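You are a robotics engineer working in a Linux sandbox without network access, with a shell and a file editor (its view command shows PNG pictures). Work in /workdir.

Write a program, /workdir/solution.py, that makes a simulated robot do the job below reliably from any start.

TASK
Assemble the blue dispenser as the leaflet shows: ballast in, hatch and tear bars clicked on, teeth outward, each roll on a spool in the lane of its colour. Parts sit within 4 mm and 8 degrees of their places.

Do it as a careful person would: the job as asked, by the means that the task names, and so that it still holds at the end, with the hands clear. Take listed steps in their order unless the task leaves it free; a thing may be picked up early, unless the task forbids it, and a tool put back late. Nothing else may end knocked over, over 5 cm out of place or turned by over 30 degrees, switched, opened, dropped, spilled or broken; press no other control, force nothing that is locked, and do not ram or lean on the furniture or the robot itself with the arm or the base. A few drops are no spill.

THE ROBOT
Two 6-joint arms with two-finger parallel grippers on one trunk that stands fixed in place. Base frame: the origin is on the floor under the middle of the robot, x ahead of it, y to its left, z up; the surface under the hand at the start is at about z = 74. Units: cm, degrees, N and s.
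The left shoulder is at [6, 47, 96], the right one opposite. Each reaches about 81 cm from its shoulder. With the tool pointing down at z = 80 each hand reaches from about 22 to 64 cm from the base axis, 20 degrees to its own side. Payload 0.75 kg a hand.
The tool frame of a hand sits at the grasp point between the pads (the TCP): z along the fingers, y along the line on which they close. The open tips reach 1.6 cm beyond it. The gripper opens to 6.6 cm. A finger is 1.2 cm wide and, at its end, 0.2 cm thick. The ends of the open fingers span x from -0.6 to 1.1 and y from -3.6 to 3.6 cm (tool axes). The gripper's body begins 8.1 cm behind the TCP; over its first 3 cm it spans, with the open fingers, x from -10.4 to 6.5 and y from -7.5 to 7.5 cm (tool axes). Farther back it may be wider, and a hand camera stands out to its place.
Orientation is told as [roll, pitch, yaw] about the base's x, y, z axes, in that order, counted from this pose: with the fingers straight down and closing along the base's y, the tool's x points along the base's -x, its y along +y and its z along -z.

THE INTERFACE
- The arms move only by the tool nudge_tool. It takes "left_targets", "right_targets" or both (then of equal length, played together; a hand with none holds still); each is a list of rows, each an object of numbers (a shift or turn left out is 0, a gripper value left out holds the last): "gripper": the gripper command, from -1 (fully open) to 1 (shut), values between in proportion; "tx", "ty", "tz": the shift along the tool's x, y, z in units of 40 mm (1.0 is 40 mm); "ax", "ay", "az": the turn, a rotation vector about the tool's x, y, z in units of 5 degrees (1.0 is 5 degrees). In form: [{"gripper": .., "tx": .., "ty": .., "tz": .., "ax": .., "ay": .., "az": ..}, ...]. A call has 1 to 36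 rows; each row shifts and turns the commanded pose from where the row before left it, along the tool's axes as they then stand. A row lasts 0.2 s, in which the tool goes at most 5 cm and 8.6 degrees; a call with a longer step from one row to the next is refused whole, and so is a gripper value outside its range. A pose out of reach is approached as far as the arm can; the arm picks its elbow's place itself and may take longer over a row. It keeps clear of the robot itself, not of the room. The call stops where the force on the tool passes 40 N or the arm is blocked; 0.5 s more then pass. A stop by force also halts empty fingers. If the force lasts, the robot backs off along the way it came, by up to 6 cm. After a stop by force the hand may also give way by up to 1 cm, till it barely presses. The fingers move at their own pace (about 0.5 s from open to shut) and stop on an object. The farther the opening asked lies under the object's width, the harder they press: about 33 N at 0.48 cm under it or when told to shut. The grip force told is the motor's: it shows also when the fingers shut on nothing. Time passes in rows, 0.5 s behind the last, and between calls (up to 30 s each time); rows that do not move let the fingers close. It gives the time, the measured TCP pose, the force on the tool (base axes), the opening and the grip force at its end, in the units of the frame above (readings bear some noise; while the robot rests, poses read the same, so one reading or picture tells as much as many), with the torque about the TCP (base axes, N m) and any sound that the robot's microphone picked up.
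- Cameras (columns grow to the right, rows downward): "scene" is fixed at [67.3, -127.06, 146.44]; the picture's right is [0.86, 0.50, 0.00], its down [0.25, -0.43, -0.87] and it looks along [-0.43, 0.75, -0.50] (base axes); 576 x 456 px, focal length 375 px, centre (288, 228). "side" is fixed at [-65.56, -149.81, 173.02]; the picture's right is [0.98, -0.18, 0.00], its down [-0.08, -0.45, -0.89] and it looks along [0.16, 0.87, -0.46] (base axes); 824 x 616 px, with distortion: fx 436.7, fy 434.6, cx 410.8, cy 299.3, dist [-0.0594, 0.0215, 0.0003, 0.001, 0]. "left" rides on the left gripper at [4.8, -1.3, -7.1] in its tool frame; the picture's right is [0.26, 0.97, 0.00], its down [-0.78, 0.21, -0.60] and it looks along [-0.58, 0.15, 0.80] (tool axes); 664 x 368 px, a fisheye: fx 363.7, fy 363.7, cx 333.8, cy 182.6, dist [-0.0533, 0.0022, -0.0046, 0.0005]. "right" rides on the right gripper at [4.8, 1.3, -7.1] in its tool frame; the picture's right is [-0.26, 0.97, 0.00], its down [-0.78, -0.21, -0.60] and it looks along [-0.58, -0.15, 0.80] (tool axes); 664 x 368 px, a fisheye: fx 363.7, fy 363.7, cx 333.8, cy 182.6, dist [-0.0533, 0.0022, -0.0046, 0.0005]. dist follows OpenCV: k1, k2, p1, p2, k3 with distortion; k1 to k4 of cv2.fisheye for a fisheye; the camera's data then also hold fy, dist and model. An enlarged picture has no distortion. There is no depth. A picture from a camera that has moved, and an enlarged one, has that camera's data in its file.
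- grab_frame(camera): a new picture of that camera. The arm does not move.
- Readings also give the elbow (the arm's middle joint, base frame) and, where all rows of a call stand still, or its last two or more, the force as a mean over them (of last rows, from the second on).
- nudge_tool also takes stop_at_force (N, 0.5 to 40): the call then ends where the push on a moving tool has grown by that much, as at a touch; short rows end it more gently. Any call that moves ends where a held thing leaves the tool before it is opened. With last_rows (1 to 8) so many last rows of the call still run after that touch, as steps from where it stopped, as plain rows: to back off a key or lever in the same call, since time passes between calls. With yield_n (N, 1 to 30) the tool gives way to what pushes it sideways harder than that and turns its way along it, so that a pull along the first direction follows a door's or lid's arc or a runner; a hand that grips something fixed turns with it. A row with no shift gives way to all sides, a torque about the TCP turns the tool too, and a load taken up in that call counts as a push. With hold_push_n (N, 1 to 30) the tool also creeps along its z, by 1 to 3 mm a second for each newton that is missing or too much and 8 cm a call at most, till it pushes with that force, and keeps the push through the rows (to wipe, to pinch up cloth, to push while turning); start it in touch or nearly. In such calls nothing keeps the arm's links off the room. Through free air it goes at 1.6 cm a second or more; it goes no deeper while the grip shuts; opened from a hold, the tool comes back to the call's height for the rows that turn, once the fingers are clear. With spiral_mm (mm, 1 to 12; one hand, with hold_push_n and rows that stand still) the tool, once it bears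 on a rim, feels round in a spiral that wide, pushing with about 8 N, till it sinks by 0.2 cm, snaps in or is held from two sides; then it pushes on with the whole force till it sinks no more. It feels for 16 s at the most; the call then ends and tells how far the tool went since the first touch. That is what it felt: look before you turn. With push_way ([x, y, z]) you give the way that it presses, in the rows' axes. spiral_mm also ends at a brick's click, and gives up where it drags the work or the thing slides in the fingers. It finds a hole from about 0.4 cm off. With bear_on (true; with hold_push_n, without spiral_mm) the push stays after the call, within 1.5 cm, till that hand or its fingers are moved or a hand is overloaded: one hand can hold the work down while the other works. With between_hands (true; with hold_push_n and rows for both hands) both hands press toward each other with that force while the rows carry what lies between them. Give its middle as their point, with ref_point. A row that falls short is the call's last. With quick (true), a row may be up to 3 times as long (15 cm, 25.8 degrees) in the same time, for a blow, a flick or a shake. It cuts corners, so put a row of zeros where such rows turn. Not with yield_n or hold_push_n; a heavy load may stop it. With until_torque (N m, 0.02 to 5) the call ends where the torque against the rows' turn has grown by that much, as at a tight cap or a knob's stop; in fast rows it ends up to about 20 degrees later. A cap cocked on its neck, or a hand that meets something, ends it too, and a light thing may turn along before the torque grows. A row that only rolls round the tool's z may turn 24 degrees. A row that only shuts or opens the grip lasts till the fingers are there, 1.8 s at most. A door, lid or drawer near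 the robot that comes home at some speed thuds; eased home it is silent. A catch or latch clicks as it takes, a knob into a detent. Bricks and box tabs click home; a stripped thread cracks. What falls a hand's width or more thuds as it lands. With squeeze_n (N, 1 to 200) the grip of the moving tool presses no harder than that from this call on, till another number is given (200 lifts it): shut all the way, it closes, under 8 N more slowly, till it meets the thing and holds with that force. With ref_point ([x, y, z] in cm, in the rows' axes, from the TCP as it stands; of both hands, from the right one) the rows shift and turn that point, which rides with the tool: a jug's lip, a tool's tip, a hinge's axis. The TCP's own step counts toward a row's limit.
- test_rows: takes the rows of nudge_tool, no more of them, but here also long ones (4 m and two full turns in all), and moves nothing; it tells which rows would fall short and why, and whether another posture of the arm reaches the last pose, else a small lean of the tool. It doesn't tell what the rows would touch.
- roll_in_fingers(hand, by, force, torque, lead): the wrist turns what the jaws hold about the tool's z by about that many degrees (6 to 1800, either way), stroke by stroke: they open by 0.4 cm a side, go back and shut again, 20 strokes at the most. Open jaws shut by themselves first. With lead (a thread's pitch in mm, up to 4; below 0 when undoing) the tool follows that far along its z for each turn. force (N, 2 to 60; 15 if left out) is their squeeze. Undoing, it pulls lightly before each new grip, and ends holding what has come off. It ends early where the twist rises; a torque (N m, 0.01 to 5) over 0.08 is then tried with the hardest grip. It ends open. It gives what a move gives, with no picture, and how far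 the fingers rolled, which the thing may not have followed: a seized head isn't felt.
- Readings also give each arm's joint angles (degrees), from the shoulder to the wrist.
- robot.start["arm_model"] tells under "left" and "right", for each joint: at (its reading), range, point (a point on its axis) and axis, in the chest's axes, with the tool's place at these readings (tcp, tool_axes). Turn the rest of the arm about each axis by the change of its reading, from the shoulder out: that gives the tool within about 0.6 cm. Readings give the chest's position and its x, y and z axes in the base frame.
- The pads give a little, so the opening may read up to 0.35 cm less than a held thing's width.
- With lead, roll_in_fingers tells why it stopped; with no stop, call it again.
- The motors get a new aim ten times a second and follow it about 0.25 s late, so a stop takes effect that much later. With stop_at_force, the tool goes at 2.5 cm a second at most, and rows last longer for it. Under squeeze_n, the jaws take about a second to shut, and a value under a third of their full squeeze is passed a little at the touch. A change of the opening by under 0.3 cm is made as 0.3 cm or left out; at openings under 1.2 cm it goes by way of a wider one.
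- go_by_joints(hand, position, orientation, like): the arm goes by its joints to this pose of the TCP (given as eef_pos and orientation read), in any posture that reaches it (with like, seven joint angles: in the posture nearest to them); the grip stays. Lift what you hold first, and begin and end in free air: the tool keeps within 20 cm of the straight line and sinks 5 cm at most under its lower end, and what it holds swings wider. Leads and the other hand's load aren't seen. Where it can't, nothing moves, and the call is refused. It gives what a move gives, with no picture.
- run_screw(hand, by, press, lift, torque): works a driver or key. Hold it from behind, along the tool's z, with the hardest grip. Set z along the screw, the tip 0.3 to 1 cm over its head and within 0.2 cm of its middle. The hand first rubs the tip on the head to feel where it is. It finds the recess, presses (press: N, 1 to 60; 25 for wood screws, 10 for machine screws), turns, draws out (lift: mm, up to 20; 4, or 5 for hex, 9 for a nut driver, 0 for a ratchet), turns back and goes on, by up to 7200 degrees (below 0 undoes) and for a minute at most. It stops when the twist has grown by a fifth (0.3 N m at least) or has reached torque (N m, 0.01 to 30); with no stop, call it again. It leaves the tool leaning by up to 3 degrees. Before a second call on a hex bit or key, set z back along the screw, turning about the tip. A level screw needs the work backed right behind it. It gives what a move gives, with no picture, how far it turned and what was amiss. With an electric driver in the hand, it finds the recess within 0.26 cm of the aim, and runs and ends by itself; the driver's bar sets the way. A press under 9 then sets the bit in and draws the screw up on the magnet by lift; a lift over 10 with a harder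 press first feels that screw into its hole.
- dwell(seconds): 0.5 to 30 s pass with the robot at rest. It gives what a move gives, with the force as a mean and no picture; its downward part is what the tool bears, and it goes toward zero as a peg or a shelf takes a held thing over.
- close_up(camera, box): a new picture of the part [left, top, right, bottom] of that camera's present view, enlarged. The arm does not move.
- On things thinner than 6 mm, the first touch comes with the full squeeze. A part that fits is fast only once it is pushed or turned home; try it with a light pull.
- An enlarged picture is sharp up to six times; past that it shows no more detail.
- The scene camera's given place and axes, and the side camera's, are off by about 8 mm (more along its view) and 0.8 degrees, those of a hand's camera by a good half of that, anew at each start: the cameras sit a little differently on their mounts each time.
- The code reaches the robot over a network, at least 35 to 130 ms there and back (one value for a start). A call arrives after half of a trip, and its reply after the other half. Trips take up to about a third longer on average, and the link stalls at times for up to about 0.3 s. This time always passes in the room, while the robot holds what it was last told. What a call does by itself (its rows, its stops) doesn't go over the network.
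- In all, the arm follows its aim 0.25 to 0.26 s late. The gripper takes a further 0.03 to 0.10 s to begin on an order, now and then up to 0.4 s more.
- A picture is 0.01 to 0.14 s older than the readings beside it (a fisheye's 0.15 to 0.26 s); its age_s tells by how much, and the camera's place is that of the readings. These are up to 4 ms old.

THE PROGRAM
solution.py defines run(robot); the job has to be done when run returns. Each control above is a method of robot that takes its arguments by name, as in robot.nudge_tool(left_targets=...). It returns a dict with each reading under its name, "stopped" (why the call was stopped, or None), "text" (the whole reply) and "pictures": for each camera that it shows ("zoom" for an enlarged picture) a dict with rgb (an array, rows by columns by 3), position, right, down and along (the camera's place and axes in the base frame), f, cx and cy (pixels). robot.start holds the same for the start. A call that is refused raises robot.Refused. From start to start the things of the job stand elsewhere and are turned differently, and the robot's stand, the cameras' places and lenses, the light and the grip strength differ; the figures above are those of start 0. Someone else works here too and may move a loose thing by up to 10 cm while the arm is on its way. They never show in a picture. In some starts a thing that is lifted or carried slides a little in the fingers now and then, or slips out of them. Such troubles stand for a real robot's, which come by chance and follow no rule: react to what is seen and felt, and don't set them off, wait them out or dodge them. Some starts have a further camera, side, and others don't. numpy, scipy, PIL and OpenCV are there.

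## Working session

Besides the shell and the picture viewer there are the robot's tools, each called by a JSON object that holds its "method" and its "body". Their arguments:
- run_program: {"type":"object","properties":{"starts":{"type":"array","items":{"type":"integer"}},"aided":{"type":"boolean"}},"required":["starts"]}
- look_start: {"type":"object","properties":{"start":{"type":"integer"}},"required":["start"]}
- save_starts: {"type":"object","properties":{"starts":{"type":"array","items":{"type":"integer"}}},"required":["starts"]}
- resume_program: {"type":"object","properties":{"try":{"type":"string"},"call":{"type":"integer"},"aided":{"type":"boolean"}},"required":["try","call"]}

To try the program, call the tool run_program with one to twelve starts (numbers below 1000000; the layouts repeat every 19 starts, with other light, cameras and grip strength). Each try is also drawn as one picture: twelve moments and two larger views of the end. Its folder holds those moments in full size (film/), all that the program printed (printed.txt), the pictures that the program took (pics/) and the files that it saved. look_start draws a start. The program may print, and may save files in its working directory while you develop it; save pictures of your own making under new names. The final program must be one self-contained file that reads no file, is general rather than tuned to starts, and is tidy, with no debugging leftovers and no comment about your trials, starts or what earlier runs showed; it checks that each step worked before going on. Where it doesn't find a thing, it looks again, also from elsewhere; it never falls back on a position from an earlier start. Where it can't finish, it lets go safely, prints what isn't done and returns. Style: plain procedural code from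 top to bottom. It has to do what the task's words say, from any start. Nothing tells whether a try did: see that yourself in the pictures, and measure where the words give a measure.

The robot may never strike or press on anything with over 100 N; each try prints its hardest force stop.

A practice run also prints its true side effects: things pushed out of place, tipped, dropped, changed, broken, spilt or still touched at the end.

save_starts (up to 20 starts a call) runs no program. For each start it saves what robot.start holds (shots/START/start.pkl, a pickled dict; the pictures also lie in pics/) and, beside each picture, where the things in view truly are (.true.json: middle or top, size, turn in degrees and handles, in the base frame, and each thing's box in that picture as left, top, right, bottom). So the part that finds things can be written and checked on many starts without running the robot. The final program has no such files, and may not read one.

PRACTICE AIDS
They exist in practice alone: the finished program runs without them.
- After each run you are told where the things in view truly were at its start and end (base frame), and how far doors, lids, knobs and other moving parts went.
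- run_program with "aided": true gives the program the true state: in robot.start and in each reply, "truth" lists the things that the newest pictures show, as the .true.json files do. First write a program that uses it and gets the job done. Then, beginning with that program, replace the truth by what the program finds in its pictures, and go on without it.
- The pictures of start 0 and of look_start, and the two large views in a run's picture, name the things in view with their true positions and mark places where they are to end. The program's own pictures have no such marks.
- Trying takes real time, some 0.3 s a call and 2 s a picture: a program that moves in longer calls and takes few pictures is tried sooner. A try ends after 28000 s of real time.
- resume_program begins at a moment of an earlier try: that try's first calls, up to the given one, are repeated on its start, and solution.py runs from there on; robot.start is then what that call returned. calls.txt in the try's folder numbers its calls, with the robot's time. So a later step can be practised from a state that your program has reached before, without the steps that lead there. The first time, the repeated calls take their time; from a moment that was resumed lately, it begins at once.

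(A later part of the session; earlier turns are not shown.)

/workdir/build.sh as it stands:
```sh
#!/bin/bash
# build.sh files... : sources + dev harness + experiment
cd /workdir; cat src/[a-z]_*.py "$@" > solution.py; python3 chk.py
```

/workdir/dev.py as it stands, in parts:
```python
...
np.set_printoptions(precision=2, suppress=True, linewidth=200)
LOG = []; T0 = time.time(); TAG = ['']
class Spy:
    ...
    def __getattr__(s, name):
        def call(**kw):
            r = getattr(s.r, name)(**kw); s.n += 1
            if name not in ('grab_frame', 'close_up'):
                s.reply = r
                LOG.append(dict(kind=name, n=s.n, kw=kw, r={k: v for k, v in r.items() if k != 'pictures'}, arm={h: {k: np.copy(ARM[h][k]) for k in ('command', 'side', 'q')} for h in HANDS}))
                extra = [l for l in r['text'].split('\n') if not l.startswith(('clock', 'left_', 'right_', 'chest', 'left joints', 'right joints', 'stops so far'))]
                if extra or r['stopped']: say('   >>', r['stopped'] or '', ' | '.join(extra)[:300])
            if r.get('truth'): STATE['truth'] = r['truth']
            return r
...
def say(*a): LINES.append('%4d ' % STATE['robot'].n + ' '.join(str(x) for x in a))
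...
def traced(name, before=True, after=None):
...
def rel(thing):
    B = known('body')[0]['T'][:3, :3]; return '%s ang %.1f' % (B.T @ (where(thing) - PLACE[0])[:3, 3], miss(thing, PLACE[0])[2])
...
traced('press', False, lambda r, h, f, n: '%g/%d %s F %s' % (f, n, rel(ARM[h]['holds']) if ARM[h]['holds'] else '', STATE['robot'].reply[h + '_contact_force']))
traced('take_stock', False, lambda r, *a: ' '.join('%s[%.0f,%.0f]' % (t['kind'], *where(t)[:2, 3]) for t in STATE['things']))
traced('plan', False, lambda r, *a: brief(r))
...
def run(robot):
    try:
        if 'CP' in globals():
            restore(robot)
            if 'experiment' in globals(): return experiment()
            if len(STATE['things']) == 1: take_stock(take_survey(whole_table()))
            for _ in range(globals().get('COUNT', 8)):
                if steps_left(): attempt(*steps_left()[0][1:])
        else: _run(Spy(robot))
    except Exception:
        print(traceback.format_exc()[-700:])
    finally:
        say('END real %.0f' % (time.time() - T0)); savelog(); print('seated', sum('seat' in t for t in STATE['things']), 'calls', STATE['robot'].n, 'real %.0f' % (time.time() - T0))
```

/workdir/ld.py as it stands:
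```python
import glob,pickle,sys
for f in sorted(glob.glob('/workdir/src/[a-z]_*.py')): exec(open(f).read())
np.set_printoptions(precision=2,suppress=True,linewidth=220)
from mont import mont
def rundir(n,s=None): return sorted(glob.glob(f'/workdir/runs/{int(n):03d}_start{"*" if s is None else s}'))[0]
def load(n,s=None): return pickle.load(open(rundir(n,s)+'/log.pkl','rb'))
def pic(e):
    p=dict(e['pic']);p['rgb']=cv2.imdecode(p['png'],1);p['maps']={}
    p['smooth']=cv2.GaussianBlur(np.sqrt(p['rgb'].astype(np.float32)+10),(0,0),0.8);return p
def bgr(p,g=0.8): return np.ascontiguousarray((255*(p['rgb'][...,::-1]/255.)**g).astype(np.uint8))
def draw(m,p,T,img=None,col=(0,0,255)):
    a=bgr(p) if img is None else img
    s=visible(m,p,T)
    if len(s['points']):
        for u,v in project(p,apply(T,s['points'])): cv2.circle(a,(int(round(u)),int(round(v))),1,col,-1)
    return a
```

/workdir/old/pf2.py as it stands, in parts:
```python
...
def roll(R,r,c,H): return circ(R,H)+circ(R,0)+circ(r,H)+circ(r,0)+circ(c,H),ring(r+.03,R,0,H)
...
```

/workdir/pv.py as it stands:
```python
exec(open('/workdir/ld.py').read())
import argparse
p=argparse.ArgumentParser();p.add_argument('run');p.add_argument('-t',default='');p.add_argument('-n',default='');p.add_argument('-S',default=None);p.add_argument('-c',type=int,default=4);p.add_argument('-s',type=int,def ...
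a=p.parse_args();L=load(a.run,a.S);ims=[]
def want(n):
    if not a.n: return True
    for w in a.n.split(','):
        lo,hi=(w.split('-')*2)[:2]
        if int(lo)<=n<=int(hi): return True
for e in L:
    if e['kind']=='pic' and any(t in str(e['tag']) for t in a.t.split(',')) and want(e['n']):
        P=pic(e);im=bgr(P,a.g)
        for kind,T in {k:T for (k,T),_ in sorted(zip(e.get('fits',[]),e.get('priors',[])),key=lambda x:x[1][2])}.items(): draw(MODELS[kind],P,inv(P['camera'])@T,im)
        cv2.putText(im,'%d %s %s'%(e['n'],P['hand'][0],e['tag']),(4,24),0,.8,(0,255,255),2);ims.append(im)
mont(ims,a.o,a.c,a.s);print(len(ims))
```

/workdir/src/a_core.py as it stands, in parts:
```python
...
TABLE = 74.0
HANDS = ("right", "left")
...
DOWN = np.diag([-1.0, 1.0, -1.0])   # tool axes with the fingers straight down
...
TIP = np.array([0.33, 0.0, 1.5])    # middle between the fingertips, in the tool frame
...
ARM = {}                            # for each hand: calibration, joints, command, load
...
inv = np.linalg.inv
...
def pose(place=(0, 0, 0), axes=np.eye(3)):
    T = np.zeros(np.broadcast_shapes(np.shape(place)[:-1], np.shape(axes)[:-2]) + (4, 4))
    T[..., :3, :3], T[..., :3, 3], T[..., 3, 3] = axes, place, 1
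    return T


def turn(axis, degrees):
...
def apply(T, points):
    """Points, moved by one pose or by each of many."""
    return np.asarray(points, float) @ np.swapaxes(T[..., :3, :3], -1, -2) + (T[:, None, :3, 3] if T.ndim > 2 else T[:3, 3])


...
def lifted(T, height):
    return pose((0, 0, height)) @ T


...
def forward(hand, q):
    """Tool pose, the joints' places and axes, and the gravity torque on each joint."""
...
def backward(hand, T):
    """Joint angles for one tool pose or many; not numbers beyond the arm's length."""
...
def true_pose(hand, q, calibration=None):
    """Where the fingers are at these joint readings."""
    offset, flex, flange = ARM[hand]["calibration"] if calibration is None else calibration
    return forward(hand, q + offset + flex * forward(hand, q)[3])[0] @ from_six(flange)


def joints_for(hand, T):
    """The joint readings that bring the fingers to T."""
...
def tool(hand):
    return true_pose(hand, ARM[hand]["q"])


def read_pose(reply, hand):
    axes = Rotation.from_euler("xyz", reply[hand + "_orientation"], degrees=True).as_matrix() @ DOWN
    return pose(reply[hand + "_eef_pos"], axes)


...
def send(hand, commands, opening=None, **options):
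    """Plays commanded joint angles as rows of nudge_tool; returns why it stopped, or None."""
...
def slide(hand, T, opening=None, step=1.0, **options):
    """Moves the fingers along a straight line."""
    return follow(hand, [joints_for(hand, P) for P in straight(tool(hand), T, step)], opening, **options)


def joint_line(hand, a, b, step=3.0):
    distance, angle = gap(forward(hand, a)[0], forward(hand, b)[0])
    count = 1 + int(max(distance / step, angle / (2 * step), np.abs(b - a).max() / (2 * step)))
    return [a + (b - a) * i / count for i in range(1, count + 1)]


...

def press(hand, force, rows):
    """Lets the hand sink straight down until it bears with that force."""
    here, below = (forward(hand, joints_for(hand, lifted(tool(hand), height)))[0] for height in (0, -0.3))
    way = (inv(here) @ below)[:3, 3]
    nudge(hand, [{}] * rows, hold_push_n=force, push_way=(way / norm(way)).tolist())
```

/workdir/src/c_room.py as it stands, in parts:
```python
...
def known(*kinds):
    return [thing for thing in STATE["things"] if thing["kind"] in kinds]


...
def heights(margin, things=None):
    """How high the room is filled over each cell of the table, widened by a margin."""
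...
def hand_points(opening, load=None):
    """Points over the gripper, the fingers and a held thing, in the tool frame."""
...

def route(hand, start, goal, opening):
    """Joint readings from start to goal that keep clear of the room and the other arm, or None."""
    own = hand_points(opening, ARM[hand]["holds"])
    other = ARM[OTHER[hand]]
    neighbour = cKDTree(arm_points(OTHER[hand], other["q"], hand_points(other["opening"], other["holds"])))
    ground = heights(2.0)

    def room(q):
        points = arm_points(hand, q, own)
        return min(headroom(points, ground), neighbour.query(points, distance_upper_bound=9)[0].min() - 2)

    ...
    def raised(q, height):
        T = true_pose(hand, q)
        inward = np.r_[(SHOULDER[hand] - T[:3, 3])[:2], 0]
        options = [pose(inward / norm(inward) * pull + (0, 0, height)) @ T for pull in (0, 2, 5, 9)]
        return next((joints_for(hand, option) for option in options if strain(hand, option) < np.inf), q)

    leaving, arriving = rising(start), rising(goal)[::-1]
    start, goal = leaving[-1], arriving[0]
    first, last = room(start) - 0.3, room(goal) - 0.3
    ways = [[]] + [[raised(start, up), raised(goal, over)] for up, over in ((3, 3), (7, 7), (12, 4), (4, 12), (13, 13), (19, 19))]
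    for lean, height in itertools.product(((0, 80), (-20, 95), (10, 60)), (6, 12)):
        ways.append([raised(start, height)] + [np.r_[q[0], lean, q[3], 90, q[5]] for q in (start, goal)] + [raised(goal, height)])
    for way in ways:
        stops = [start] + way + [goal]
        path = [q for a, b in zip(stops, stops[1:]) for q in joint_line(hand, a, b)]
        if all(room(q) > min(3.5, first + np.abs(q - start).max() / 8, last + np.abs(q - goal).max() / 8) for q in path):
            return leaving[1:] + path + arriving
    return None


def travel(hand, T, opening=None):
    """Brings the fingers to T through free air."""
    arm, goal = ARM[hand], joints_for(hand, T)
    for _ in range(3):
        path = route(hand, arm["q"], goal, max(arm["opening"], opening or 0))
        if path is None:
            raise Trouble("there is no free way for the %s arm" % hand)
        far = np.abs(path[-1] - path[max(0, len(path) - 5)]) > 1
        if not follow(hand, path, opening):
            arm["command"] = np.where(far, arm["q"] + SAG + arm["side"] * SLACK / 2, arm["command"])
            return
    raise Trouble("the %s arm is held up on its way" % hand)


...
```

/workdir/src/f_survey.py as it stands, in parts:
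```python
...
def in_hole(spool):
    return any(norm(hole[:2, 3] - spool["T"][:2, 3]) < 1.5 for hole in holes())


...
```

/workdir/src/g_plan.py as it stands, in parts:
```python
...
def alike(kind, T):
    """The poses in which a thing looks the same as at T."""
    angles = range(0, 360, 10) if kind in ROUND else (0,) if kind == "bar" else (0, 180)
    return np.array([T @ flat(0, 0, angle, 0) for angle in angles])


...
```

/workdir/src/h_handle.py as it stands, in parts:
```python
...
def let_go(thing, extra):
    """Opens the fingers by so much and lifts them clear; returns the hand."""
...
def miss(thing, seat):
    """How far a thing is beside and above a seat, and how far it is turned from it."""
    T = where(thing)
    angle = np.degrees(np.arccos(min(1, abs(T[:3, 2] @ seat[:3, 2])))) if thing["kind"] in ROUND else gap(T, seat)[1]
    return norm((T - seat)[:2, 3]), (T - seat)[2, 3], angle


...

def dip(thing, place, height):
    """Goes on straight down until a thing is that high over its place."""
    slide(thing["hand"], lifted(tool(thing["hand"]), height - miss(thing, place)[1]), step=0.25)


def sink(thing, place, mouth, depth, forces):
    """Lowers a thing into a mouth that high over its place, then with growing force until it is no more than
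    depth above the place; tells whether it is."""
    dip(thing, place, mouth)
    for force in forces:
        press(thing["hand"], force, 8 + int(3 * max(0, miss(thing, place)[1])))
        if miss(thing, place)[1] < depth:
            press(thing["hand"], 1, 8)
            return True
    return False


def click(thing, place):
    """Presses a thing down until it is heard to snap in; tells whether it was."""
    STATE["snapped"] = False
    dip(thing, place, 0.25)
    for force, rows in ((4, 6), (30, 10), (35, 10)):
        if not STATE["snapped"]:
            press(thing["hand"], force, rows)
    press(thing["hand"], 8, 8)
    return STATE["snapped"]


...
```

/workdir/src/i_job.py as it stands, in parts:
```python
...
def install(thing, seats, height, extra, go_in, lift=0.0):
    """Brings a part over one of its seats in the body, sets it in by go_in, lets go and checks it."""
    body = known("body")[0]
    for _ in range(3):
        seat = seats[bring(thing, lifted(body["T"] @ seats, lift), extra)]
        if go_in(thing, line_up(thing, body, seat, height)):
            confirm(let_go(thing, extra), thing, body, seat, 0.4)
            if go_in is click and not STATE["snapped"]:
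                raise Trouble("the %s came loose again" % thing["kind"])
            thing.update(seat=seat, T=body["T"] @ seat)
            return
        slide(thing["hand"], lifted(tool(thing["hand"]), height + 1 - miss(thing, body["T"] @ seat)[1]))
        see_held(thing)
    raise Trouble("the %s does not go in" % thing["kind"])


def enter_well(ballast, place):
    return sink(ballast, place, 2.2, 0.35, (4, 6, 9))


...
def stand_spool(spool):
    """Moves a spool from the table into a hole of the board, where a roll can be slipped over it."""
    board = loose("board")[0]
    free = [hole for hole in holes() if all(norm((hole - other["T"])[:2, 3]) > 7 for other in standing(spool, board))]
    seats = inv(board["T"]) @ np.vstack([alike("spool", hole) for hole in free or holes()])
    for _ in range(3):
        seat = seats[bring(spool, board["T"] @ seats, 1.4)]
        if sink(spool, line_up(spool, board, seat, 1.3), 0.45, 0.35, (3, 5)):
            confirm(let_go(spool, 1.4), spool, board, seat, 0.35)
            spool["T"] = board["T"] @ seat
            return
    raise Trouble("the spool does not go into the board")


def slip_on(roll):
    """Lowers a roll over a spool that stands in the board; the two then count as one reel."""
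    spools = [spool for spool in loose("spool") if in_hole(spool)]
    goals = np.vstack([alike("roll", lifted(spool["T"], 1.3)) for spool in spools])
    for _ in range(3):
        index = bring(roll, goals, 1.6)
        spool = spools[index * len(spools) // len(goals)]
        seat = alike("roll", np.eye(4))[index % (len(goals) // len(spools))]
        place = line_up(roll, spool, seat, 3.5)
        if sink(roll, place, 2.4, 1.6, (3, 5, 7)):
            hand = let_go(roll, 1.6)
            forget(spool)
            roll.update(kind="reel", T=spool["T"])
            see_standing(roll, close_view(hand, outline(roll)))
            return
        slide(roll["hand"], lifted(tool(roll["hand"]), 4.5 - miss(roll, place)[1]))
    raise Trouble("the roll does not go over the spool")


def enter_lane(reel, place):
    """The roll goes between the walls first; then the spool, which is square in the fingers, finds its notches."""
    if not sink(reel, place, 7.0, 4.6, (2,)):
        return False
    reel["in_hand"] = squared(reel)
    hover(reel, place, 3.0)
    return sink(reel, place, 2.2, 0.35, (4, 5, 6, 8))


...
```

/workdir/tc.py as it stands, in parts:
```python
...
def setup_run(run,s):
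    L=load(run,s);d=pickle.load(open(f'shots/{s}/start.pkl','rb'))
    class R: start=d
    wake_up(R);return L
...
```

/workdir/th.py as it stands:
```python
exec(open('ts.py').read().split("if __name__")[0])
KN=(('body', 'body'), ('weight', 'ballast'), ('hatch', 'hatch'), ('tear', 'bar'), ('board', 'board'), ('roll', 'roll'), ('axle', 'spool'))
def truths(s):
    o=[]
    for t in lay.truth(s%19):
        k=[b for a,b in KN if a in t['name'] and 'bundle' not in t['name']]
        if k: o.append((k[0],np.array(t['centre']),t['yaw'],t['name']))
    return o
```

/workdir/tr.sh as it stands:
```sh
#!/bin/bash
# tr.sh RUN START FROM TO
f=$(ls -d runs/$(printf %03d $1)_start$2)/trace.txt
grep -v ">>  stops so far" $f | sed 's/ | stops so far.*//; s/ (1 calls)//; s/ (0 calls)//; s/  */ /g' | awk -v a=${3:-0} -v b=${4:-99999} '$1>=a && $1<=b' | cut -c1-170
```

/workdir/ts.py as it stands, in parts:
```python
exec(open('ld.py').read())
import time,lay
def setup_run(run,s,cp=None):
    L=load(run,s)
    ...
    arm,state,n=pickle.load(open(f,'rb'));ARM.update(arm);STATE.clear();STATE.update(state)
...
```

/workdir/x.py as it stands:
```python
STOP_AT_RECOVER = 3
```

```bash
cd /workdir && ./tr.sh 22 13 | grep "=====\|!!\|>>" | cut -c1-110; ./tr.sh 22 13 180 400 | grep -A50 "===== fit_roll" | grep -v "CHECK\|settle" | cut -c1-120; ls runs/022_start13/pics | head -3;  ls runs/022_start13/pics | wc -l; head -c 600 runs/022_start13/calls.txt
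```

```text
 66 ===== fit_ballast real 200 clock 129.3
 91 ===== fit_hatch real 292 clock 205.1
 116 >> stopped in row 9 (right hand): the force on the tool passed its limit at 42 N (the readings are from a
 120 ===== fit_bar real 355 clock 253.2
 145 >> heard: snap
 149 ===== fit_bar real 458 clock 308.4
 172 >> heard: snap
 176 ===== fit_bar real 547 clock 357.5
 202 >> heard: snap
 206 ===== fit_roll real 648 clock 411.3
 241 !! see_seat the spool is not where it was
 241 !! line_up the spool is not where it was
 241 !! slip_on the spool is not where it was
 276 !! see_seat the spool is not where it was
 276 !! line_up the spool is not where it was
 276 !! slip_on the spool is not where it was
 311 !! see_seat the spool is not where it was
 311 !! line_up the spool is not where it was
 311 !! slip_on the spool is not where it was
 206 ===== fit_roll real 648 clock 411.3
 206 slip_on roll
 206 plan (9.23 (2.18 right w1.5/t44 11) place 8)
 206 take roll (2.18 right w1.5/t44 11)
 208 fit roll q=0.97 [ 0.07 -0.08 0.09 0.12 -0.04 0. ]
 213 seize 1.48 (5 calls)
 215 fit roll q=0.67 [-0.12 -0.11 -0.07 0.27 1.38 2.43]
 215 plan (14.38 (0 right w1.5/t43 None) pass ([ 44.8 -11.7 91.1] [0. 0. 0.] w1.5/t14))
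 215 pass_over roll [ 44.8 -11.7 91.1] [0. 0. 0.] w1.5/t14
 217 fit roll q=0.66 [ 0.02 -0.12 -0.02 0.46 -0.08 2.47]
 219 fit roll q=0.68 [ 0.32 -0.69 -0.02 -0.75 -0.62 2.38]
 223 seize 1.48 (4 calls)
 226 fit roll q=0.77 [ 0.2 -0.04 -0.47 2.03 2.87 0.34]
 227 plan (-7.06 (0 left w1.5/t12 None) place 8)
 227 line_up roll spool [0. 0. 0.] 3.50
 229 fit roll q=0.74 [ 0.04 -0.05 0.02 1.99 -0.09 0.45]
 229 fit spool q=0.92 [ 0.13 -0.09 -0.03 0.12 0.09 0. ]
 229 see_seat [-0.37 -0.06 5.7 ] ang 0.9
 233 fit roll q=0.72 [ 0.01 -0.05 -0.01 2.06 -0.04 0.57]
 233 fit spool q=0.95 [-0.01 -0. -0. 0.07 0.07 0. ]
 233 see_seat [0.02 0.01 3.59] ang 0.2
 235 press 3/15 [ 0.14 -0.14 1.75] ang 0.2 F [1.4, -2.9, 5.7]
 236 press 5/13 [ 0.17 -0.14 1.73] ang 0.3 F [-0.4, -1.0, 9.1]
 237 press 7/13 [ 0.2 -0.14 1.67] ang 0.5 F [3.1, -3.6, 10.9]
 238 plan (-7.46 (0 left w1.5/t12 None) place 22)
 238 line_up roll spool [0. 0. 0.] 3.50
 241 fit roll q=0.82 [-0.05 -0.05 -0.03 1.4 1.91 0.64]
 241 fit spool q=0.34 [-0.25 1.8 0.11 -0.03 -0.04 -0. ]
 241 fit spool q=0.35 [-0.28 1.9 0.03 -0.06 -0.09 0.07]
 241 !! see_seat the spool is not where it was
 241 !! line_up the spool is not where it was
 241 !! slip_on the spool is not where it was
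 241 recover
 242 take_survey .
 273 take_stock body[47,-1] roll[50,30] roll[67,29] roll[28,46] spool[51,16] spool[61,15] board[51,16] hatch[46,-6] ball
 273 slip_on roll
 273 plan (-6.93 (0 left w1.5/t10 None) place 6)
 273 line_up roll spool [0. 0. 0.] 3.50
 276 fit roll q=0.80 [ 0. -0.02 0.01 -0.48 -4.86 0. ]
 276 fit spool q=0.26 [ 1.67 -1.6 0.09 -0.02 0.01 -0. ]
 276 fit spool q=0.26 [ 1.71 -1.63 0.02 -0.03 0. -0. ]
 276 !! see_seat the spool is not where it was
 276 !! line_up the spool is not where it was
 276 !! slip_on the spool is not where it was
 276 recover
 277 take_survey .
000_left.json
000_left.png
000_right.json
242
1 3.4 s nudge_tool
2 7.9 s nudge_tool
3 8.1 s grab_frame
4 10.4 s nudge_tool
5 10.5 s close_up
6 19.3 s nudge_tool
7 20.8 s nudge_tool
8 20.9 s close_up
9 23.4 s nudge_tool
10 23.5 s close_up
11 28.8 s nudge_tool
12 29.0 s close_up
13 31.3 s nudge_tool
14 31.4 s close_up
15 34.9 s nudge_tool
16 35.0 s close_up
17 37.5 s nudge_tool
18 37.6 s close_up
19 39.5 s nudge_tool
20 39.7 s close_up
21 44.4 s nudge_tool
22 48.5 s nudge_tool
23 48.6 s close_up
24 50.7 s nudge_tool
25 50.9 s close_up
26 53.4 s nudge_tool
27 53.5 s close_up
28 56.8 s nudge_tool
29 57.0 s close_up
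30 60.9 s nudge_tool
31 61.
```

```bash
cd /workdir && python3 pv.py 22 -S 6 -n 211,264,272 -c 3 -s 500 -o v/b.png;  python3 pv.py 22 -S 13 -n 226,233,241 -c 3 -s 500 -o v/c.png; python3 -c "
import cv2,numpy as np
cv2.imwrite('v/a.png',np.vstack([cv2.imread('v/b.png'),cv2.imread('v/c.png')]))"
cat > lg.py <<'EOF'
exec(open('/workdir/ld.py').read())
run,s,a,b=map(int,sys.argv[1:5]);L=load(run,s)
arm,state,n=pickle.load(open(sorted(glob.glob(rundir(run,s)+'/cp_*.pkl'))[0],'rb'));ARM.update(arm)
for e in L:
    if e['kind']=='nudge_tool' and a<=e['n']<=b:
        h='left' if 'left_targets' in e['kw'] else 'right';r=e['r'];T=true_pose(h,e['arm'][h]['q'])
        print(e['n'],h[0],len(e['kw'][h+'_targets']),e['kw'].get('hold_push_n',''),'tip',apply(T,TIP),'z',T[:3,2],'F',r[h+'_contact_force'],'o',r[h+'_opening'],'g',r[h+'_grasp_force'],'lag',(e['arm'][h]['command']-e['arm'][h]['q']).round(1))
EOF
python3 lg.py 22 6 263 272; python3 lg.py 22 13 232 241;  python3 lg.py 22 13 113 119
```

```text
3
3
263 r 6  tip [38.8   0.97 80.92] z [ 0.5   0.08 -0.86] F [1.4, 4.3, 3.8] o 1.37 g 32.8 lag [-0.7  0.3  1.2 -0.3 -1.3  0. ]
265 r 6  tip [38.9   0.77 80.88] z [ 0.5   0.08 -0.86] F [1.5, 4.9, 5.1] o 1.37 g 33.4 lag [-0.4  2.   0.4 -0.6 -1.3  0.9]
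266 r 16 3 tip [39.02  0.87 80.19] z [ 0.5   0.09 -0.86] F [2.4, 3.7, 6.8] o 1.37 g 33.3 lag [-0.4  1.3  0.   0.2  0.1 -0.3]
267 r 16 5 tip [39.04  0.91 80.16] z [ 0.51  0.09 -0.86] F [0.8, 3.7, 6.8] o 1.37 g 33.3 lag [ 0.  -0.6  0.3  0.  -0.2 -0. ]
268 r 15 7 tip [39.09  0.89 79.97] z [ 0.51  0.1  -0.86] F [-0.5, 2.3, 6.6] o 1.4 g 32.9 lag [ 0.  -0.6  0.3  0.  -0.2 -0. ]
269 r 8 1 tip [39.09  0.74 78.32] z [ 0.5   0.09 -0.86] F [-1.1, -1.2, 7.0] o 1.38 g 32.3 lag [ 0.  -0.6  0.3  0.  -0.2 -0. ]
270 r 5  tip [39.04  0.73 78.16] z [ 0.5   0.09 -0.86] F [-4.1, -9.2, 5.9] o 3.06 g 0.0 lag [ 0.  -0.6  0.3  0.  -0.2 -0. ]
271 r 6  tip [39.14  0.57 78.16] z [ 0.5   0.08 -0.86] F [-0.3, -1.2, -9.0] o 3.08 g 0.2 lag [ 0.1 -5.8 -1.   2.9  4.  -4.1]
232 l 6  tip [37.33 18.7  80.11] z [ 0.07  0.19 -0.98] F [1.6, 0.0, 3.0] o 1.48 g 29.9 lag [-0.3  0.4  0.8  0.7 -0.4 -0.2]
234 l 6  tip [37.26 18.74 80.24] z [ 0.07  0.19 -0.98] F [2.4, -3.0, 3.9] o 1.48 g 29.8 lag [-0.1  1.9  1.   0.8 -2.3 -0.5]
235 l 15 3 tip [37.27 18.63 79.08] z [ 0.08  0.19 -0.98] F [1.4, -2.9, 5.7] o 1.48 g 29.6 lag [-0.1  0.5  0.8  0.6 -0.7 -0.2]
236 l 13 5 tip [37.35 18.58 78.37] z [ 0.08  0.19 -0.98] F [-0.4, -1.0, 9.1] o 1.48 g 30.2 lag [ 0.  -0.6  0.3  0.  -0.2 -0. ]
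237 l 13 7 tip [37.37 18.56 78.34] z [ 0.08  0.19 -0.98] F [3.1, -3.6, 10.9] o 1.48 g 29.9 lag [ 0.  -0.6  0.3  0.  -0.2 -0. ]
238 l 4  tip [37.41 18.56 78.26] z [ 0.08  0.19 -0.98] F [0.2, 0.8, -8.9] o 1.48 g 30.2 lag [ 0.  -5.  -0.9 -0.6  4.2  1.3]
239 l 36  tip [36.81 19.06 79.79] z [ 0.06  0.21 -0.98] F [3.9, -4.0, 3.7] o 1.52 g 29.8 lag [  12.1   11.5  -28.2  -22.1   13.9 -119. ]
240 l 4  tip [44.59 14.01 84.88] z [-0.17 -0.09 -0.98] F [-1.5, 0.5, 2.3] o 1.52 g 30.2 lag [ 0.1  1.   2.3 -0.2 -4.4  1. ]
114 r 4  tip [45.99 -6.33 79.17] z [ 0.24 -0.06 -0.97] F [2.3, 3.8, 4.7] o 1.09 g 30.0 lag [-0.   1.2  0.6 -0.2 -1.   0.4]
115 r 6 4 tip [46.1  -6.35 78.69] z [ 0.24 -0.05 -0.97] F [-2.4, -3.3, 9.1] o 1.09 g 30.1 lag [ 0.1  0.8  0.4 -0.1 -0.2  0.2]
116 r 10 30 tip [46.16 -6.31 78.65] z [ 0.24 -0.05 -0.97] F [-0.7, 0.0, 5.7] o 1.09 g 29.8 lag [ 0.  -0.6  0.3  0.  -0.2 -0. ]
117 r 8 8 tip [46.18 -6.35 78.53] z [ 0.25 -0.05 -0.97] F [-4.7, -2.6, 13.7] o 1.09 g 30.1 lag [ 0.  -0.6  0.3  0.  -0.2 -0. ]
118 r 5  tip [46.2  -6.33 78.52] z [ 0.25 -0.05 -0.97] F [-5.2, -6.0, 6.8] o 2.22 g 0.7 lag [ 0.  -0.6  0.3  0.  -0.2 -0. ]
119 r 5  tip [46.31 -6.03 78.54] z [ 0.26 -0.04 -0.97] F [-2.7, -2.2, -7.8] o 2.18 g 0.2 lag [-0.1 -5.2 -1.7  1.1  5.8 -2.1]
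```

View /workdir/v/a.png

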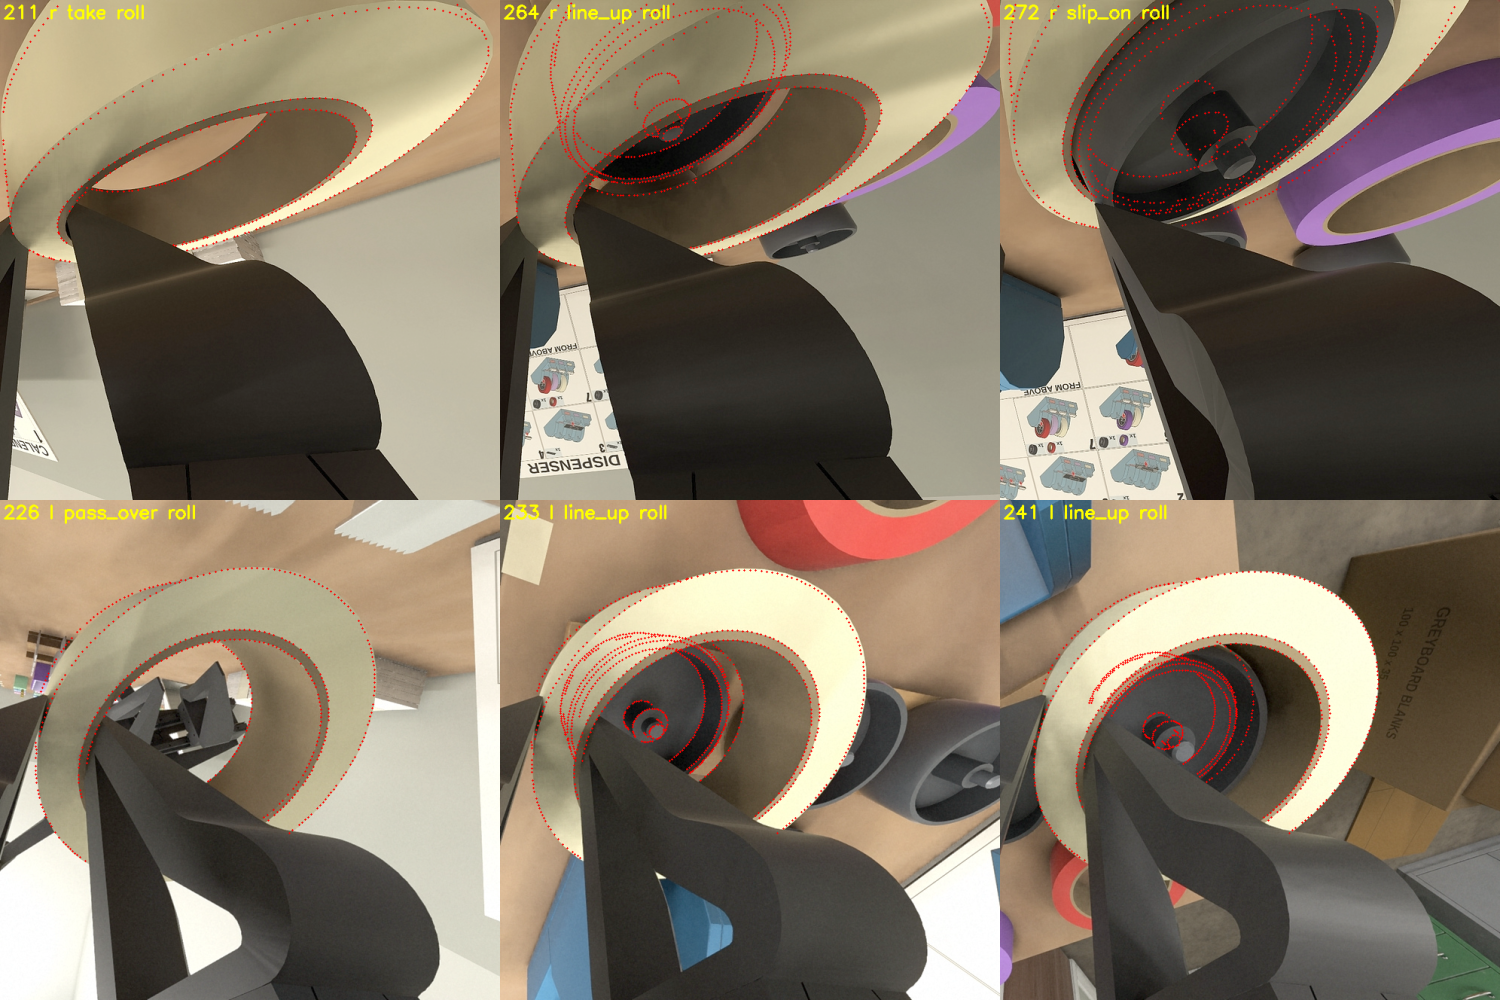

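```bash
cd /workdir && cat > t9.py <<'EOF'
exec(open('th.py').read())
setup_run(22,6,211);t=ARM['right']['holds'];h='right'
sp=[s for s in known('spool') if in_hole(s)][0];T=lifted(alike('roll',sp['T'])[19]@inv(t['in_hand']),5.5)
src=open('src/c_room.py').read();a=src.index('def route');b=src.index('def travel')
exec(src[a:b].replace("        if all(room","        print(len(way),np.array([room(q) for q in path]).round(1)[:16],np.array([room(q) for q in path]).round(1)[-6:])\n        if all(room").replace("    ways = [[]]","    print(len(leaving),len(arriving),first,last,start,goal)\n    ways = [[]]"))
t0=time.time();route(h,ARM[h]['q'],joints_for(h,T),1.5);print(time.time()-t0)
print((heights(0)-TABLE)[130:176:3,90:140:3].round().astype(int))
EOF
python3 t9.py | sed 's/  */ /g'
```

```text
1 1 2.9370863078028266 2.2076741265474 [ 7.5 53.99 58.31 -25.52 40.79 50.43] [ 64.71 40.97 76.7 -38.08 50.19 84.25]
0 [ 3.4 -0. -1.5 -1.8 -5.3 -5.2 -5. -4.9 -4.7 -4.5 -4.3 -4.1 -3.9 -3.7 -3.5 1.1] [-3.7 -3.5 1.1 1.4 1.6 2.5]
2 [ 6.2 6.4 3. 1.5 1.2 -2.3 -2.2 -2. -1.9 -1.7 -1.5 -1.3 -1.1 -0.9 -0.7 -0.4] [-0.4 4.1 4.4 4.6 5.5 2.5]
2 [ 2.4 4.7 10. 10.4 7. 5.5 5.3 1.7 1.9 2. 2.2 2.3 2.5 2.7 2.9 3.1] [8.4 8.6 9.5 7.2 4.8 2.5]
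2 [ 3. 6.1 9.1 12. 14.9 11.1 9.2 7.8 4.5 4.2 3.9 3.7 3.4 3.2 3. 2.7] [6.3 6.2 6. 6.5 4.5 2.5]
2 [2. 7.2 7.8 4.9 3.8 3.8 0.9 1.5 2.1 2.7 3.3 3.9 4.5 5.1 5.7 6.4] [13.2 14.5 11.5 8.5 5.5 2.5]
2 [ 2.6 5.3 7.9 10.5 13. 16.4 13. 11.5 11.3 7.7 7.9 8. 8.2 8.4 8.6 8.8] [15.5 12.9 10.3 7.7 5.1 2.5]
2 [ 2.4 5.2 7.9 10.6 13.4 16.1 19. 22.4 19. 17.5 17.3 13.8 13.9 14.1 14.3 14.4] [16.1 13.3 10.6 7.9 5.2 2.5]
4 [ 3. 9. 11.6 14. 16.3 18.5 20.7 22.7 24.7 26.6 28.3 30. 31.5 32.9 34.2 34.6] [15.9 13.9 11.2 8.5 5.5 2.5]
4 [ 3. 6.1 9.1 12. 17.3 19.3 21.2 23. 24.8 26.5 28. 29.5 30.8 32.1 33.2 34.2] [17.1 14.5 11.5 8.5 5.5 2.5]
4 [ 3. 9. 12. 14.7 17.3 19.8 22.1 24.4 26.5 28.4 30.2 31.9 33.4 34.7 35.8 34.7] [16.5 14.2 11.4 8.5 5.5 2.5]
4 [ 3. 6.1 9.1 12. 17.7 20.1 22.4 24.6 26.6 28.5 30.2 31.8 33.3 34.5 35.6 36.5] [17.1 14.5 11.5 8.5 5.5 2.5]
4 [ 3. 9. 11.9 14.6 17.2 19.8 22.3 24.8 27.2 29.6 31.9 34.1 35.6 36.3 37. 37. ] [17.2 14.3 11.4 8.5 5.5 2.5]
4 [ 3. 6.1 9.1 12. 17.8 20.4 22.9 25.3 27.7 30. 32.2 34.3 35.5 36.3 37. 37. ] [17.4 14.5 11.5 8.5 5.5 2.5]
0.15898633003234863
[[0 0 0 0 0 0 0 0 0 0 0 0 0 0 0 0 0]
 [0 0 0 0 0 0 0 0 0 0 0 0 0 0 0 0 0]
 [0 0 0 0 0 0 0 0 0 0 0 0 0 0 0 0 0]
 [0 0 0 0 0 0 0 0 0 0 0 0 0 0 0 0 0]
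 [0 0 0 0 0 0 0 0 0 0 0 0 0 0 0 0 0]
 [0 0 0 0 0 0 0 0 0 0 0 0 0 0 0 0 0]
 [0 0 0 0 0 0 0 0 0 0 0 0 0 0 0 0 4]
 [0 0 0 0 0 0 0 0 0 0 0 0 0 0 0 0 0]
 [0 0 0 0 0 0 0 0 0 0 0 0 0 0 0 0 0]
 [0 0 0 0 0 0 0 0 0 0 0 0 0 0 0 0 0]
 [0 0 0 0 0 0 0 0 0 0 0 0 0 0 0 0 0]
 [0 0 0 0 0 0 0 0 0 0 0 0 0 0 0 0 0]
 [0 0 0 0 0 0 0 0 0 0 0 0 0 0 0 0 4]
 [0 0 0 0 0 0 0 0 0 0 0 0 0 0 0 0 5]
 [0 0 0 0 0 0 0 0 0 0 0 0 0 0 0 4 6]
 [0 0 0 0 0 0 0 0 0 0 0 0 0 0 3 5 7]]
```

```bash
cd /workdir && python3 - <<'EOF'
p='/workdir/src/c_room.py'; s=open(p).read()
a=s.index('    for way in ways:\n        stops'); b=s.index('def travel')
s=s[:a]+'''    best = (-1.5, None)
    for way in ways:
        stops = [start] + way + [goal]
        path = [q for a, b in zip(stops, stops[1:]) for q in joint_line(hand, a, b)]
        spare = min(room(q) - min(3.5, first + np.abs(q - start).max() / 8, last + np.abs(q - goal).max() / 8) for q in path)
        if spare > best[0] + 0.1:
            best = (spare, leaving[1:] + path + arriving)
        if spare > -0.2:
            break
    return best[1]


'''+s[b:]
s=s.replace("for pull in (0, 2, 5, 9)]","for pull in (0, 1, 2, 3.5, 6, 9)]")
open(p,'w').write(s)

p='/workdir/src/a_core.py'; s=open(p).read()
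s=s.replace('''def press(hand''','''def wiggle(hand, radius):
    """Circles the hand's aim twice on the level, as far out as radius, and back to the middle."""
    T = forward(hand, ARM[hand]["command"])[0]
    shifts = [turn("z", 45 * i) @ (radius * min(1, i / 5, (18 - i) / 3), 0, 0) for i in range(1, 19)]
    send(hand, backward(hand, pose(shifts) @ T))


def press(hand''')
open(p,'w').write(s)

p='/workdir/src/h_handle.py'; s=open(p).read()
a=s.index('def dip('); b=s.index('def sink(')
s=s[:a]+'''def dip(thing, place, height):
    """Goes on straight down until a thing is that high over its place, wiggling it where it is caught on a rim."""
    slide(thing["hand"], lifted(tool(thing["hand"]), height - miss(thing, place)[1]), step=0.25)
    for radius in (0.35, 0.55):
        if miss(thing, place)[1] > height + 0.35:
            wiggle(thing["hand"], radius)
    return miss(thing, place)[1]


'''+s[b:]
s=s.replace("((4, 6), (30, 10), (35, 10))","((4, 6), (22, 10), (30, 10), (35, 10))")
open(p,'w').write(s)

p='/workdir/src/i_job.py'; s=open(p).read()
s=s.replace('''        if sink(roll, place, 2.4, 1.6, (3, 5, 7)):
            hand = let_go(roll, 1.6)
''','''        in_bore = 1.5 - apply(inv(roll["in_hand"]), hand_points(roll["width"]))[:, 2].min()
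        if dip(roll, place, in_bore + 0.5) < 2.4:
            hand = let_go(roll, 1.2)
''').replace("4.5 - miss(roll, place)[1]","5.5 - miss(roll, place)[1]").replace("height + 1 - miss","height + 2 - miss")
s=s.replace("sink(ballast, place, 2.2,","sink(ballast, place, 2.0,").replace("sink(reel, place, 7.0,","sink(reel, place, 6.6,").replace("1.3), 0.45, 0.35","1.3), 0.1, 0.35")
open(p,'w').write(s)

p='/workdir/dev.py'; s=open(p).read()
s=s.replace("r = getattr(s.r, name)(**kw); s.n += 1","t0 = time.time(); r = getattr(s.r, name)(**kw); s.n += 1; SPENT[name] = SPENT.get(name, 0) + np.array([1, time.time() - t0])")
s=s.replace("LOG = [];","LOG = []; SPENT = {};")
s=s.replace("say('END real %.0f' % (time.time() - T0));","say('END real %.0f cpu %.0f' % (time.time() - T0, time.process_time()), SPENT);")
s=s.replace("traced('take_stock'","traced('wiggle', False, lambda r, h, f: rel(ARM[h]['holds']))\ntraced('dip', False, lambda r, t, p, h: '%.2f: %s' % (h, rel(t)))\ntraced('take_stock'")
s=s.replace("arm={h: {k: np.copy(ARM[h][k]) for k in ('command', 'side', 'q')} for h in HANDS}","arm={h: dict(command=np.copy(ARM[h]['command']), side=np.copy(ARM[h]['side']), q=backward(h, read_pose(r, h))) for h in HANDS}")
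s=s.replace("print(traceback.format_exc()[-700:])","tb = traceback.format_exc(); say(tb); print(*[l for l in tb.split('\\n') if 'File' in l][-2:], tb.split('\\n')[-2])")
open(p,'w').write(s)
EOF
python3 mkcp.py 22 206 13; echo "STOP_AT_RECOVER = 1" > x.py; ./build.sh dev.py cp.py x.py
```

```text
unused: ['STOP_AT_RECOVER']
```

{"method": "resume_program", "body": {"try": "022_start13", "call": 206, "aided": true}}

```text
start 13: the program ran to its end; ended at 463 s after 25 calls; force stops 1, the hardest at 42 N; side effects: lane roll1 is still touched; picture: runs/023_start13/film.png
truly, at the start (base frame, cm): blue dispenser body middle [47.5, -0.7, 78.6], turned -11.0 degrees; axle spool middle [41.8, 18.0, 76.7], turned 83.0 degrees; cream stay tape roll middle [54.0, -32.4, 75.5], turned 77.0 degrees; axle spool middle [51.7, 16.7, 76.7], turned 83.0 degrees; purple stay tape roll middle [67.1, 29.1, 75.5], turned -161.0 degrees; axle spool middle [61.6, 15.4, 76.7], turned 83.0 degrees; red stay tape roll middle [50.1, 30.4, 75.5], turned -107.0 degrees; iron ballast weight middle [33.4, -6.4, 75.0], turned 76.0 degrees; steel tear bar middle [44.8, -35.9, 74.5], turned -97.0 degrees; steel tear bar middle [64.5, -34.7, 74.5], turned -51.0 degrees; steel tear bar middle [62.5, -42.5, 74.5], turned 93.0 degrees; black ballast hatch middle [39.1, -19.3, 74.9], turned -51.0 degrees; spool board middle [51.7, 16.7, 74.6], turned -97.0 degrees
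truly, at the end (base frame, cm): blue dispenser body middle [47.5, -0.7, 78.6], turned -12.0 degrees; axle spool middle [41.8, 18.0, 76.7], turned 83.0 degrees; cream stay tape roll middle [32.8, -18.3, 92.6], turned 174.0 degrees; axle spool middle [51.7, 16.7, 76.7], turned 83.0 degrees; purple stay tape roll middle [67.1, 29.1, 75.5], turned -161.0 degrees; axle spool middle [61.6, 15.4, 76.7], turned 83.0 degrees; red stay tape roll middle [50.1, 30.4, 75.5], turned -107.0 degrees; iron ballast weight middle [46.5, -6.0, 76.4], turned 169.0 degrees; steel tear bar middle [45.6, -10.3, 81.8], turned -12.0 degrees; steel tear bar middle [51.0, -11.4, 81.8], turned -11.0 degrees; steel tear bar middle [40.1, -9.1, 81.8], turned -11.0 degrees; black ballast hatch middle [46.4, -6.0, 78.5], turned -12.0 degrees; long partition middle [28.9, -58.3, 76.8], turned -103.0 degrees; long partition middle [33.2, -59.3, 76.8], turned -103.0 degrees; short partition middle [37.6, -60.4, 76.8], turned -103.0 degrees; slotted partition stand middle [37.6, -60.4, 75.0], turned -103.0 degrees
Looking again, as there is no free way for the right arm.
Looking again, as there is no free way for the right arm.
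  File "solution.py", line 1762, in attempt   File "solution.py", line 1863, in recover RuntimeError: too many recoveries
seated 5 calls 231 real 668
```

```bash
cd /workdir; ./tr.sh 23 13 | grep -v "^ *File\|^   *[a-z~]" | cut -c1-200 | head -40; tail -1 runs/023_start13/trace.txt; uptime
```

```text
 206 CHECKPOINT
 206 ===== fit_roll real 575 clock 411.4
 206 slip_on roll
 206 plan (9.23 (2.18 right w1.5/t44 11) place 8)
 206 take roll (2.18 right w1.5/t44 11)
 208 fit roll q=0.98 [ 0.05 -0.06 0.09 0.12 -0.05 0. ]
 210 settle 0.08
 213 seize 1.48 (5 calls)
 215 fit roll q=0.66 [-0.11 -0.11 -0.08 0.12 1.38 2.39]
 215 plan (14.13 (0 right w1.5/t43 None) pass ([ 32.6 -18.3 92.2] [0. 0. 0.] w1.5/t14))
 215 pass_over roll [ 32.6 -18.3 92.2] [0. 0. 0.] w1.5/t14
 217 fit roll q=0.63 [ 0.01 -0.11 0.01 0.47 -0.65 2.23]
 217 fit roll q=0.65 [ 0.01 -0.12 -0. 0.33 -0.3 2.37]
 217 fit roll q=0.66 [ 0.01 -0.12 -0.01 0.75 -20.22 2.31]
 219 fit roll q=0.68 [ 0.6 -0.75 -0.22 0.66 -1.83 2.67]
 224 settle 0.07 (4 calls)
 227 seize 1.56 (8 calls)
 230 fit roll q=0.76 [-0.18 -0.1 -0.65 1.96 6.32 1.42]
 230 !! pass_over there is no free way for the right arm
 230 !! slip_on there is no free way for the right arm
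 230 CHECKPOINT
 230 recover
 231 take_survey .
 231 !! take_survey there is no free way for the right arm
 231 !! recover there is no free way for the right arm
 231 CHECKPOINT
 231 Traceback (most recent call last):
 231 END real 668 cpu 7 {'nudge_tool': array([19. , 79.47]), 'close_up': array([6. , 8.14])}
 231 END real 668 cpu 7 {'nudge_tool': array([19.  , 79.47]), 'close_up': array([6.  , 8.14])}
 21:56:05 up  1:11,  0 users,  load average: 0.00, 0.00, 0.09
```

```bash
cd /workdir && python3 lg.py 23 13 216 230; cat > t9.py <<'EOF'
exec(open('th.py').read())
setup_run(23,13,230);h='right';T=pose((29,-42,98),DOWN)
src=open('src/c_room.py').read();a=src.index('def route');b=src.index('def travel')
exec(src[a:b].replace("        spare = min","        print(len(way),np.array([room(q) for q in path]).round(1)[:12],np.array([room(q) for q in path]).round(1)[-3:])\n        spare = min").replace("    ways = [[]]","    print(len(leaving),len(arriving),first,last,start,goal)\n    ways = [[]]"))
t0=time.time();route(h,ARM[h]['q'],joints_for(h,T),3.4);print(time.time()-t0)
print(tool('left'),tool('right'))
EOF
python3 t9.py | sed 's/  */ /g'; ls runs/023_start13/film
```

```text
216 r 30  tip [ 35.46 -16.72  89.15] z [-0.5   0.87 -0.  ] F [8.8, 1.4, -10.0] o 1.48 g 30.1 lag [ 0.  -1.3 -0.3  0.5  0.2 -0.5]
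218 l 21  tip [ 27.22 -13.1   92.78] z [ 0.05 -0.63 -0.77] F [-6.7, 16.0, 0.2] o 3.39 g 0.1 lag [-0.3 -0.9 -0.7  1.5 -1.2 -1. ]
220 l 5  tip [ 28.24 -15.96  93.13] z [ 0.14 -0.64 -0.76] F [-6.7, 20.3, -1.9] o 3.39 g 0.0 lag [-0.1  0.4  0.1 -0.4  0.  -0.1]
221 l 6  tip [ 28.3  -16.01  93.47] z [ 0.13 -0.64 -0.76] F [-6.8, 20.5, -2.5] o 3.39 g 0.1 lag [-0.2  0.2  0.7 -0.5 -0.6  0.3]
222 l 6  tip [ 28.04 -15.88  93.29] z [ 0.13 -0.64 -0.75] F [-6.3, 16.4, -1.4] o 3.39 g 0.0 lag [-0.1  0.6 -0.2 -0.1  0.   0.1]
223 l 6  tip [ 28.04 -15.91  93.3 ] z [ 0.13 -0.64 -0.76] F [-7.2, 19.8, -2.7] o 3.39 g 0.0 lag [-0.   0.7 -0.4 -0.4  0.1  0.1]
224 l 6  tip [ 28.16 -15.93  93.3 ] z [ 0.13 -0.64 -0.75] F [-7.5, 19.7, -2.1] o 3.39 g 0.0 lag [-0.   0.8 -0.6 -0.4  0.4  0.2]
225 l 4  tip [ 28.6  -18.07  91.98] z [ 0.13 -0.64 -0.76] F [-7.8, 23.1, -2.1] o 3.39 g 0.1 lag [-0.2  0.2  0.6  0.  -0.4 -0. ]
226 l 2  tip [ 28.55 -18.65  91.79] z [ 0.14 -0.65 -0.75] F [-2.3, 8.5, 1.1] o 3.39 g 0.1 lag [-0.1 -0.1  1.2 -0.3 -1.   0.2]
227 l 5  tip [ 28.52 -18.68  91.62] z [ 0.13 -0.65 -0.75] F [-1.3, 5.2, 0.4] o 1.56 g 30.1 lag [-0.1 -0.3  1.4 -0.3 -1.1  2.1]
228 r 5  tip [ 35.5  -16.57  89.5 ] z [-0.5   0.87  0.  ] F [9.7, 3.4, -7.0] o 3.39 g 0.0 lag [ 0.  -0.9  0.6 -0.2  0.1  0.1]
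229 r 8  tip [ 35.66 -21.61  85.59] z [-0.51  0.86  0.  ] F [0.0, 0.9, 3.4] o 3.39 g 0.0 lag [-0.3  0.8  0.9 -0.1  0.1 -0.5]
1 1 3.151438551303529 22.209012549002832 [ 9.89 47.41 102.26 72.42 98.69 -122.24] [ 12.53 -20.95 126.8 0.44 72.96 11.04]
0 [3.3 3.5 2.8 2.3 2. 1.7 1.7 1.9 2.3 2.7 3.3 3.9] [21. 21.8 22.5]
2 [2.4 1.6 1.8 1.1 0.8 0.4 0.3 0.4 0.8 1.4 2.1 2.9] [25.5 24. 22.5]
2 [ 1.9 0.5 -0.9 -1.4 -1.2 -1.8 -1. -0.3 -0.1 0.6 1.6 2.7] [27.2 24.8 22.5]
2 [ 1.8 0.3 -1.1 -1.8 -0.9 -1.1 -1.1 -1.5 -1.2 -0.8 -0.1 1. ] [26.5 24.5 22.5]
2 [ 2.1 0.9 0.7 -0. -0.4 -1. -0.8 -0.1 0.6 1.2 2.1 3.2] [28.5 25.5 22.5]
2 [ 1.7 0.1 -1.3 -1.5 -0.9 -0.6 -0.5 -0. 0.7 1.5 2.3 3. ] [27.7 25.1 22.5]
2 [ 1.7 -0.1 -1.7 -0.7 -0. 1.8 4.2 3.9 3.5 3.3 3.3 3.5] [27.9 25.2 22.5]
4 [ 2. 0.9 -0.2 -1.7 -1.5 -0. 1.5 3.5 5.8 29.3 32.1 34.9] [26.5 24.5 22.5]
4 [ 1.8 0.3 -1.1 -1.8 -0.9 -0.1 1.6 3.3 5. 6.8 30.1 32.2] [28.5 25.5 22.5]
4 [ 2. 0.9 -0.2 -1.4 -0.5 0.5 2.7 5.2 5.2 5.5 6.2 37.8] [26.5 24.5 22.5]
4 [ 1.8 0.3 -1.1 -1.8 -0.9 -0. 2.1 4.4 4.5 4.4 5. 5.7] [28.5 25.5 22.5]
4 [ 2. 0.9 -0.2 -1.6 -1.2 0.7 2.2 4.3 6.6 28.7 31.5 34.6] [26.5 24.5 22.5]
4 [ 1.8 0.3 -1.1 -1.8 -0.9 0.3 1.9 3.5 5.3 27.4 29.8 32. ] [28.5 25.5 22.5]
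0.255781888961792
[[ 0.09 0.99 0.14 28.32]
 [ 0.76 0.02 -0.64 -17.94]
 [ -0.64 0.16 -0.75 92.92]
 [ 0. 0. 0. 1. ]] [[ -0.44 -0.74 -0.51 36.56]
 [ -0.25 -0.44 0.86 -22.82]
 [ -0.86 0.5 0. 85.88]
 [ 0. 0. 0. 1. ]]
00_0s.png
01_29s.png
02_51s.png
03_79s.png
04_103s.png
05_123s.png
06_196s.png
07_237s.png
08_280s.png
09_338s.png
10_396s.png
11_463s.png
```

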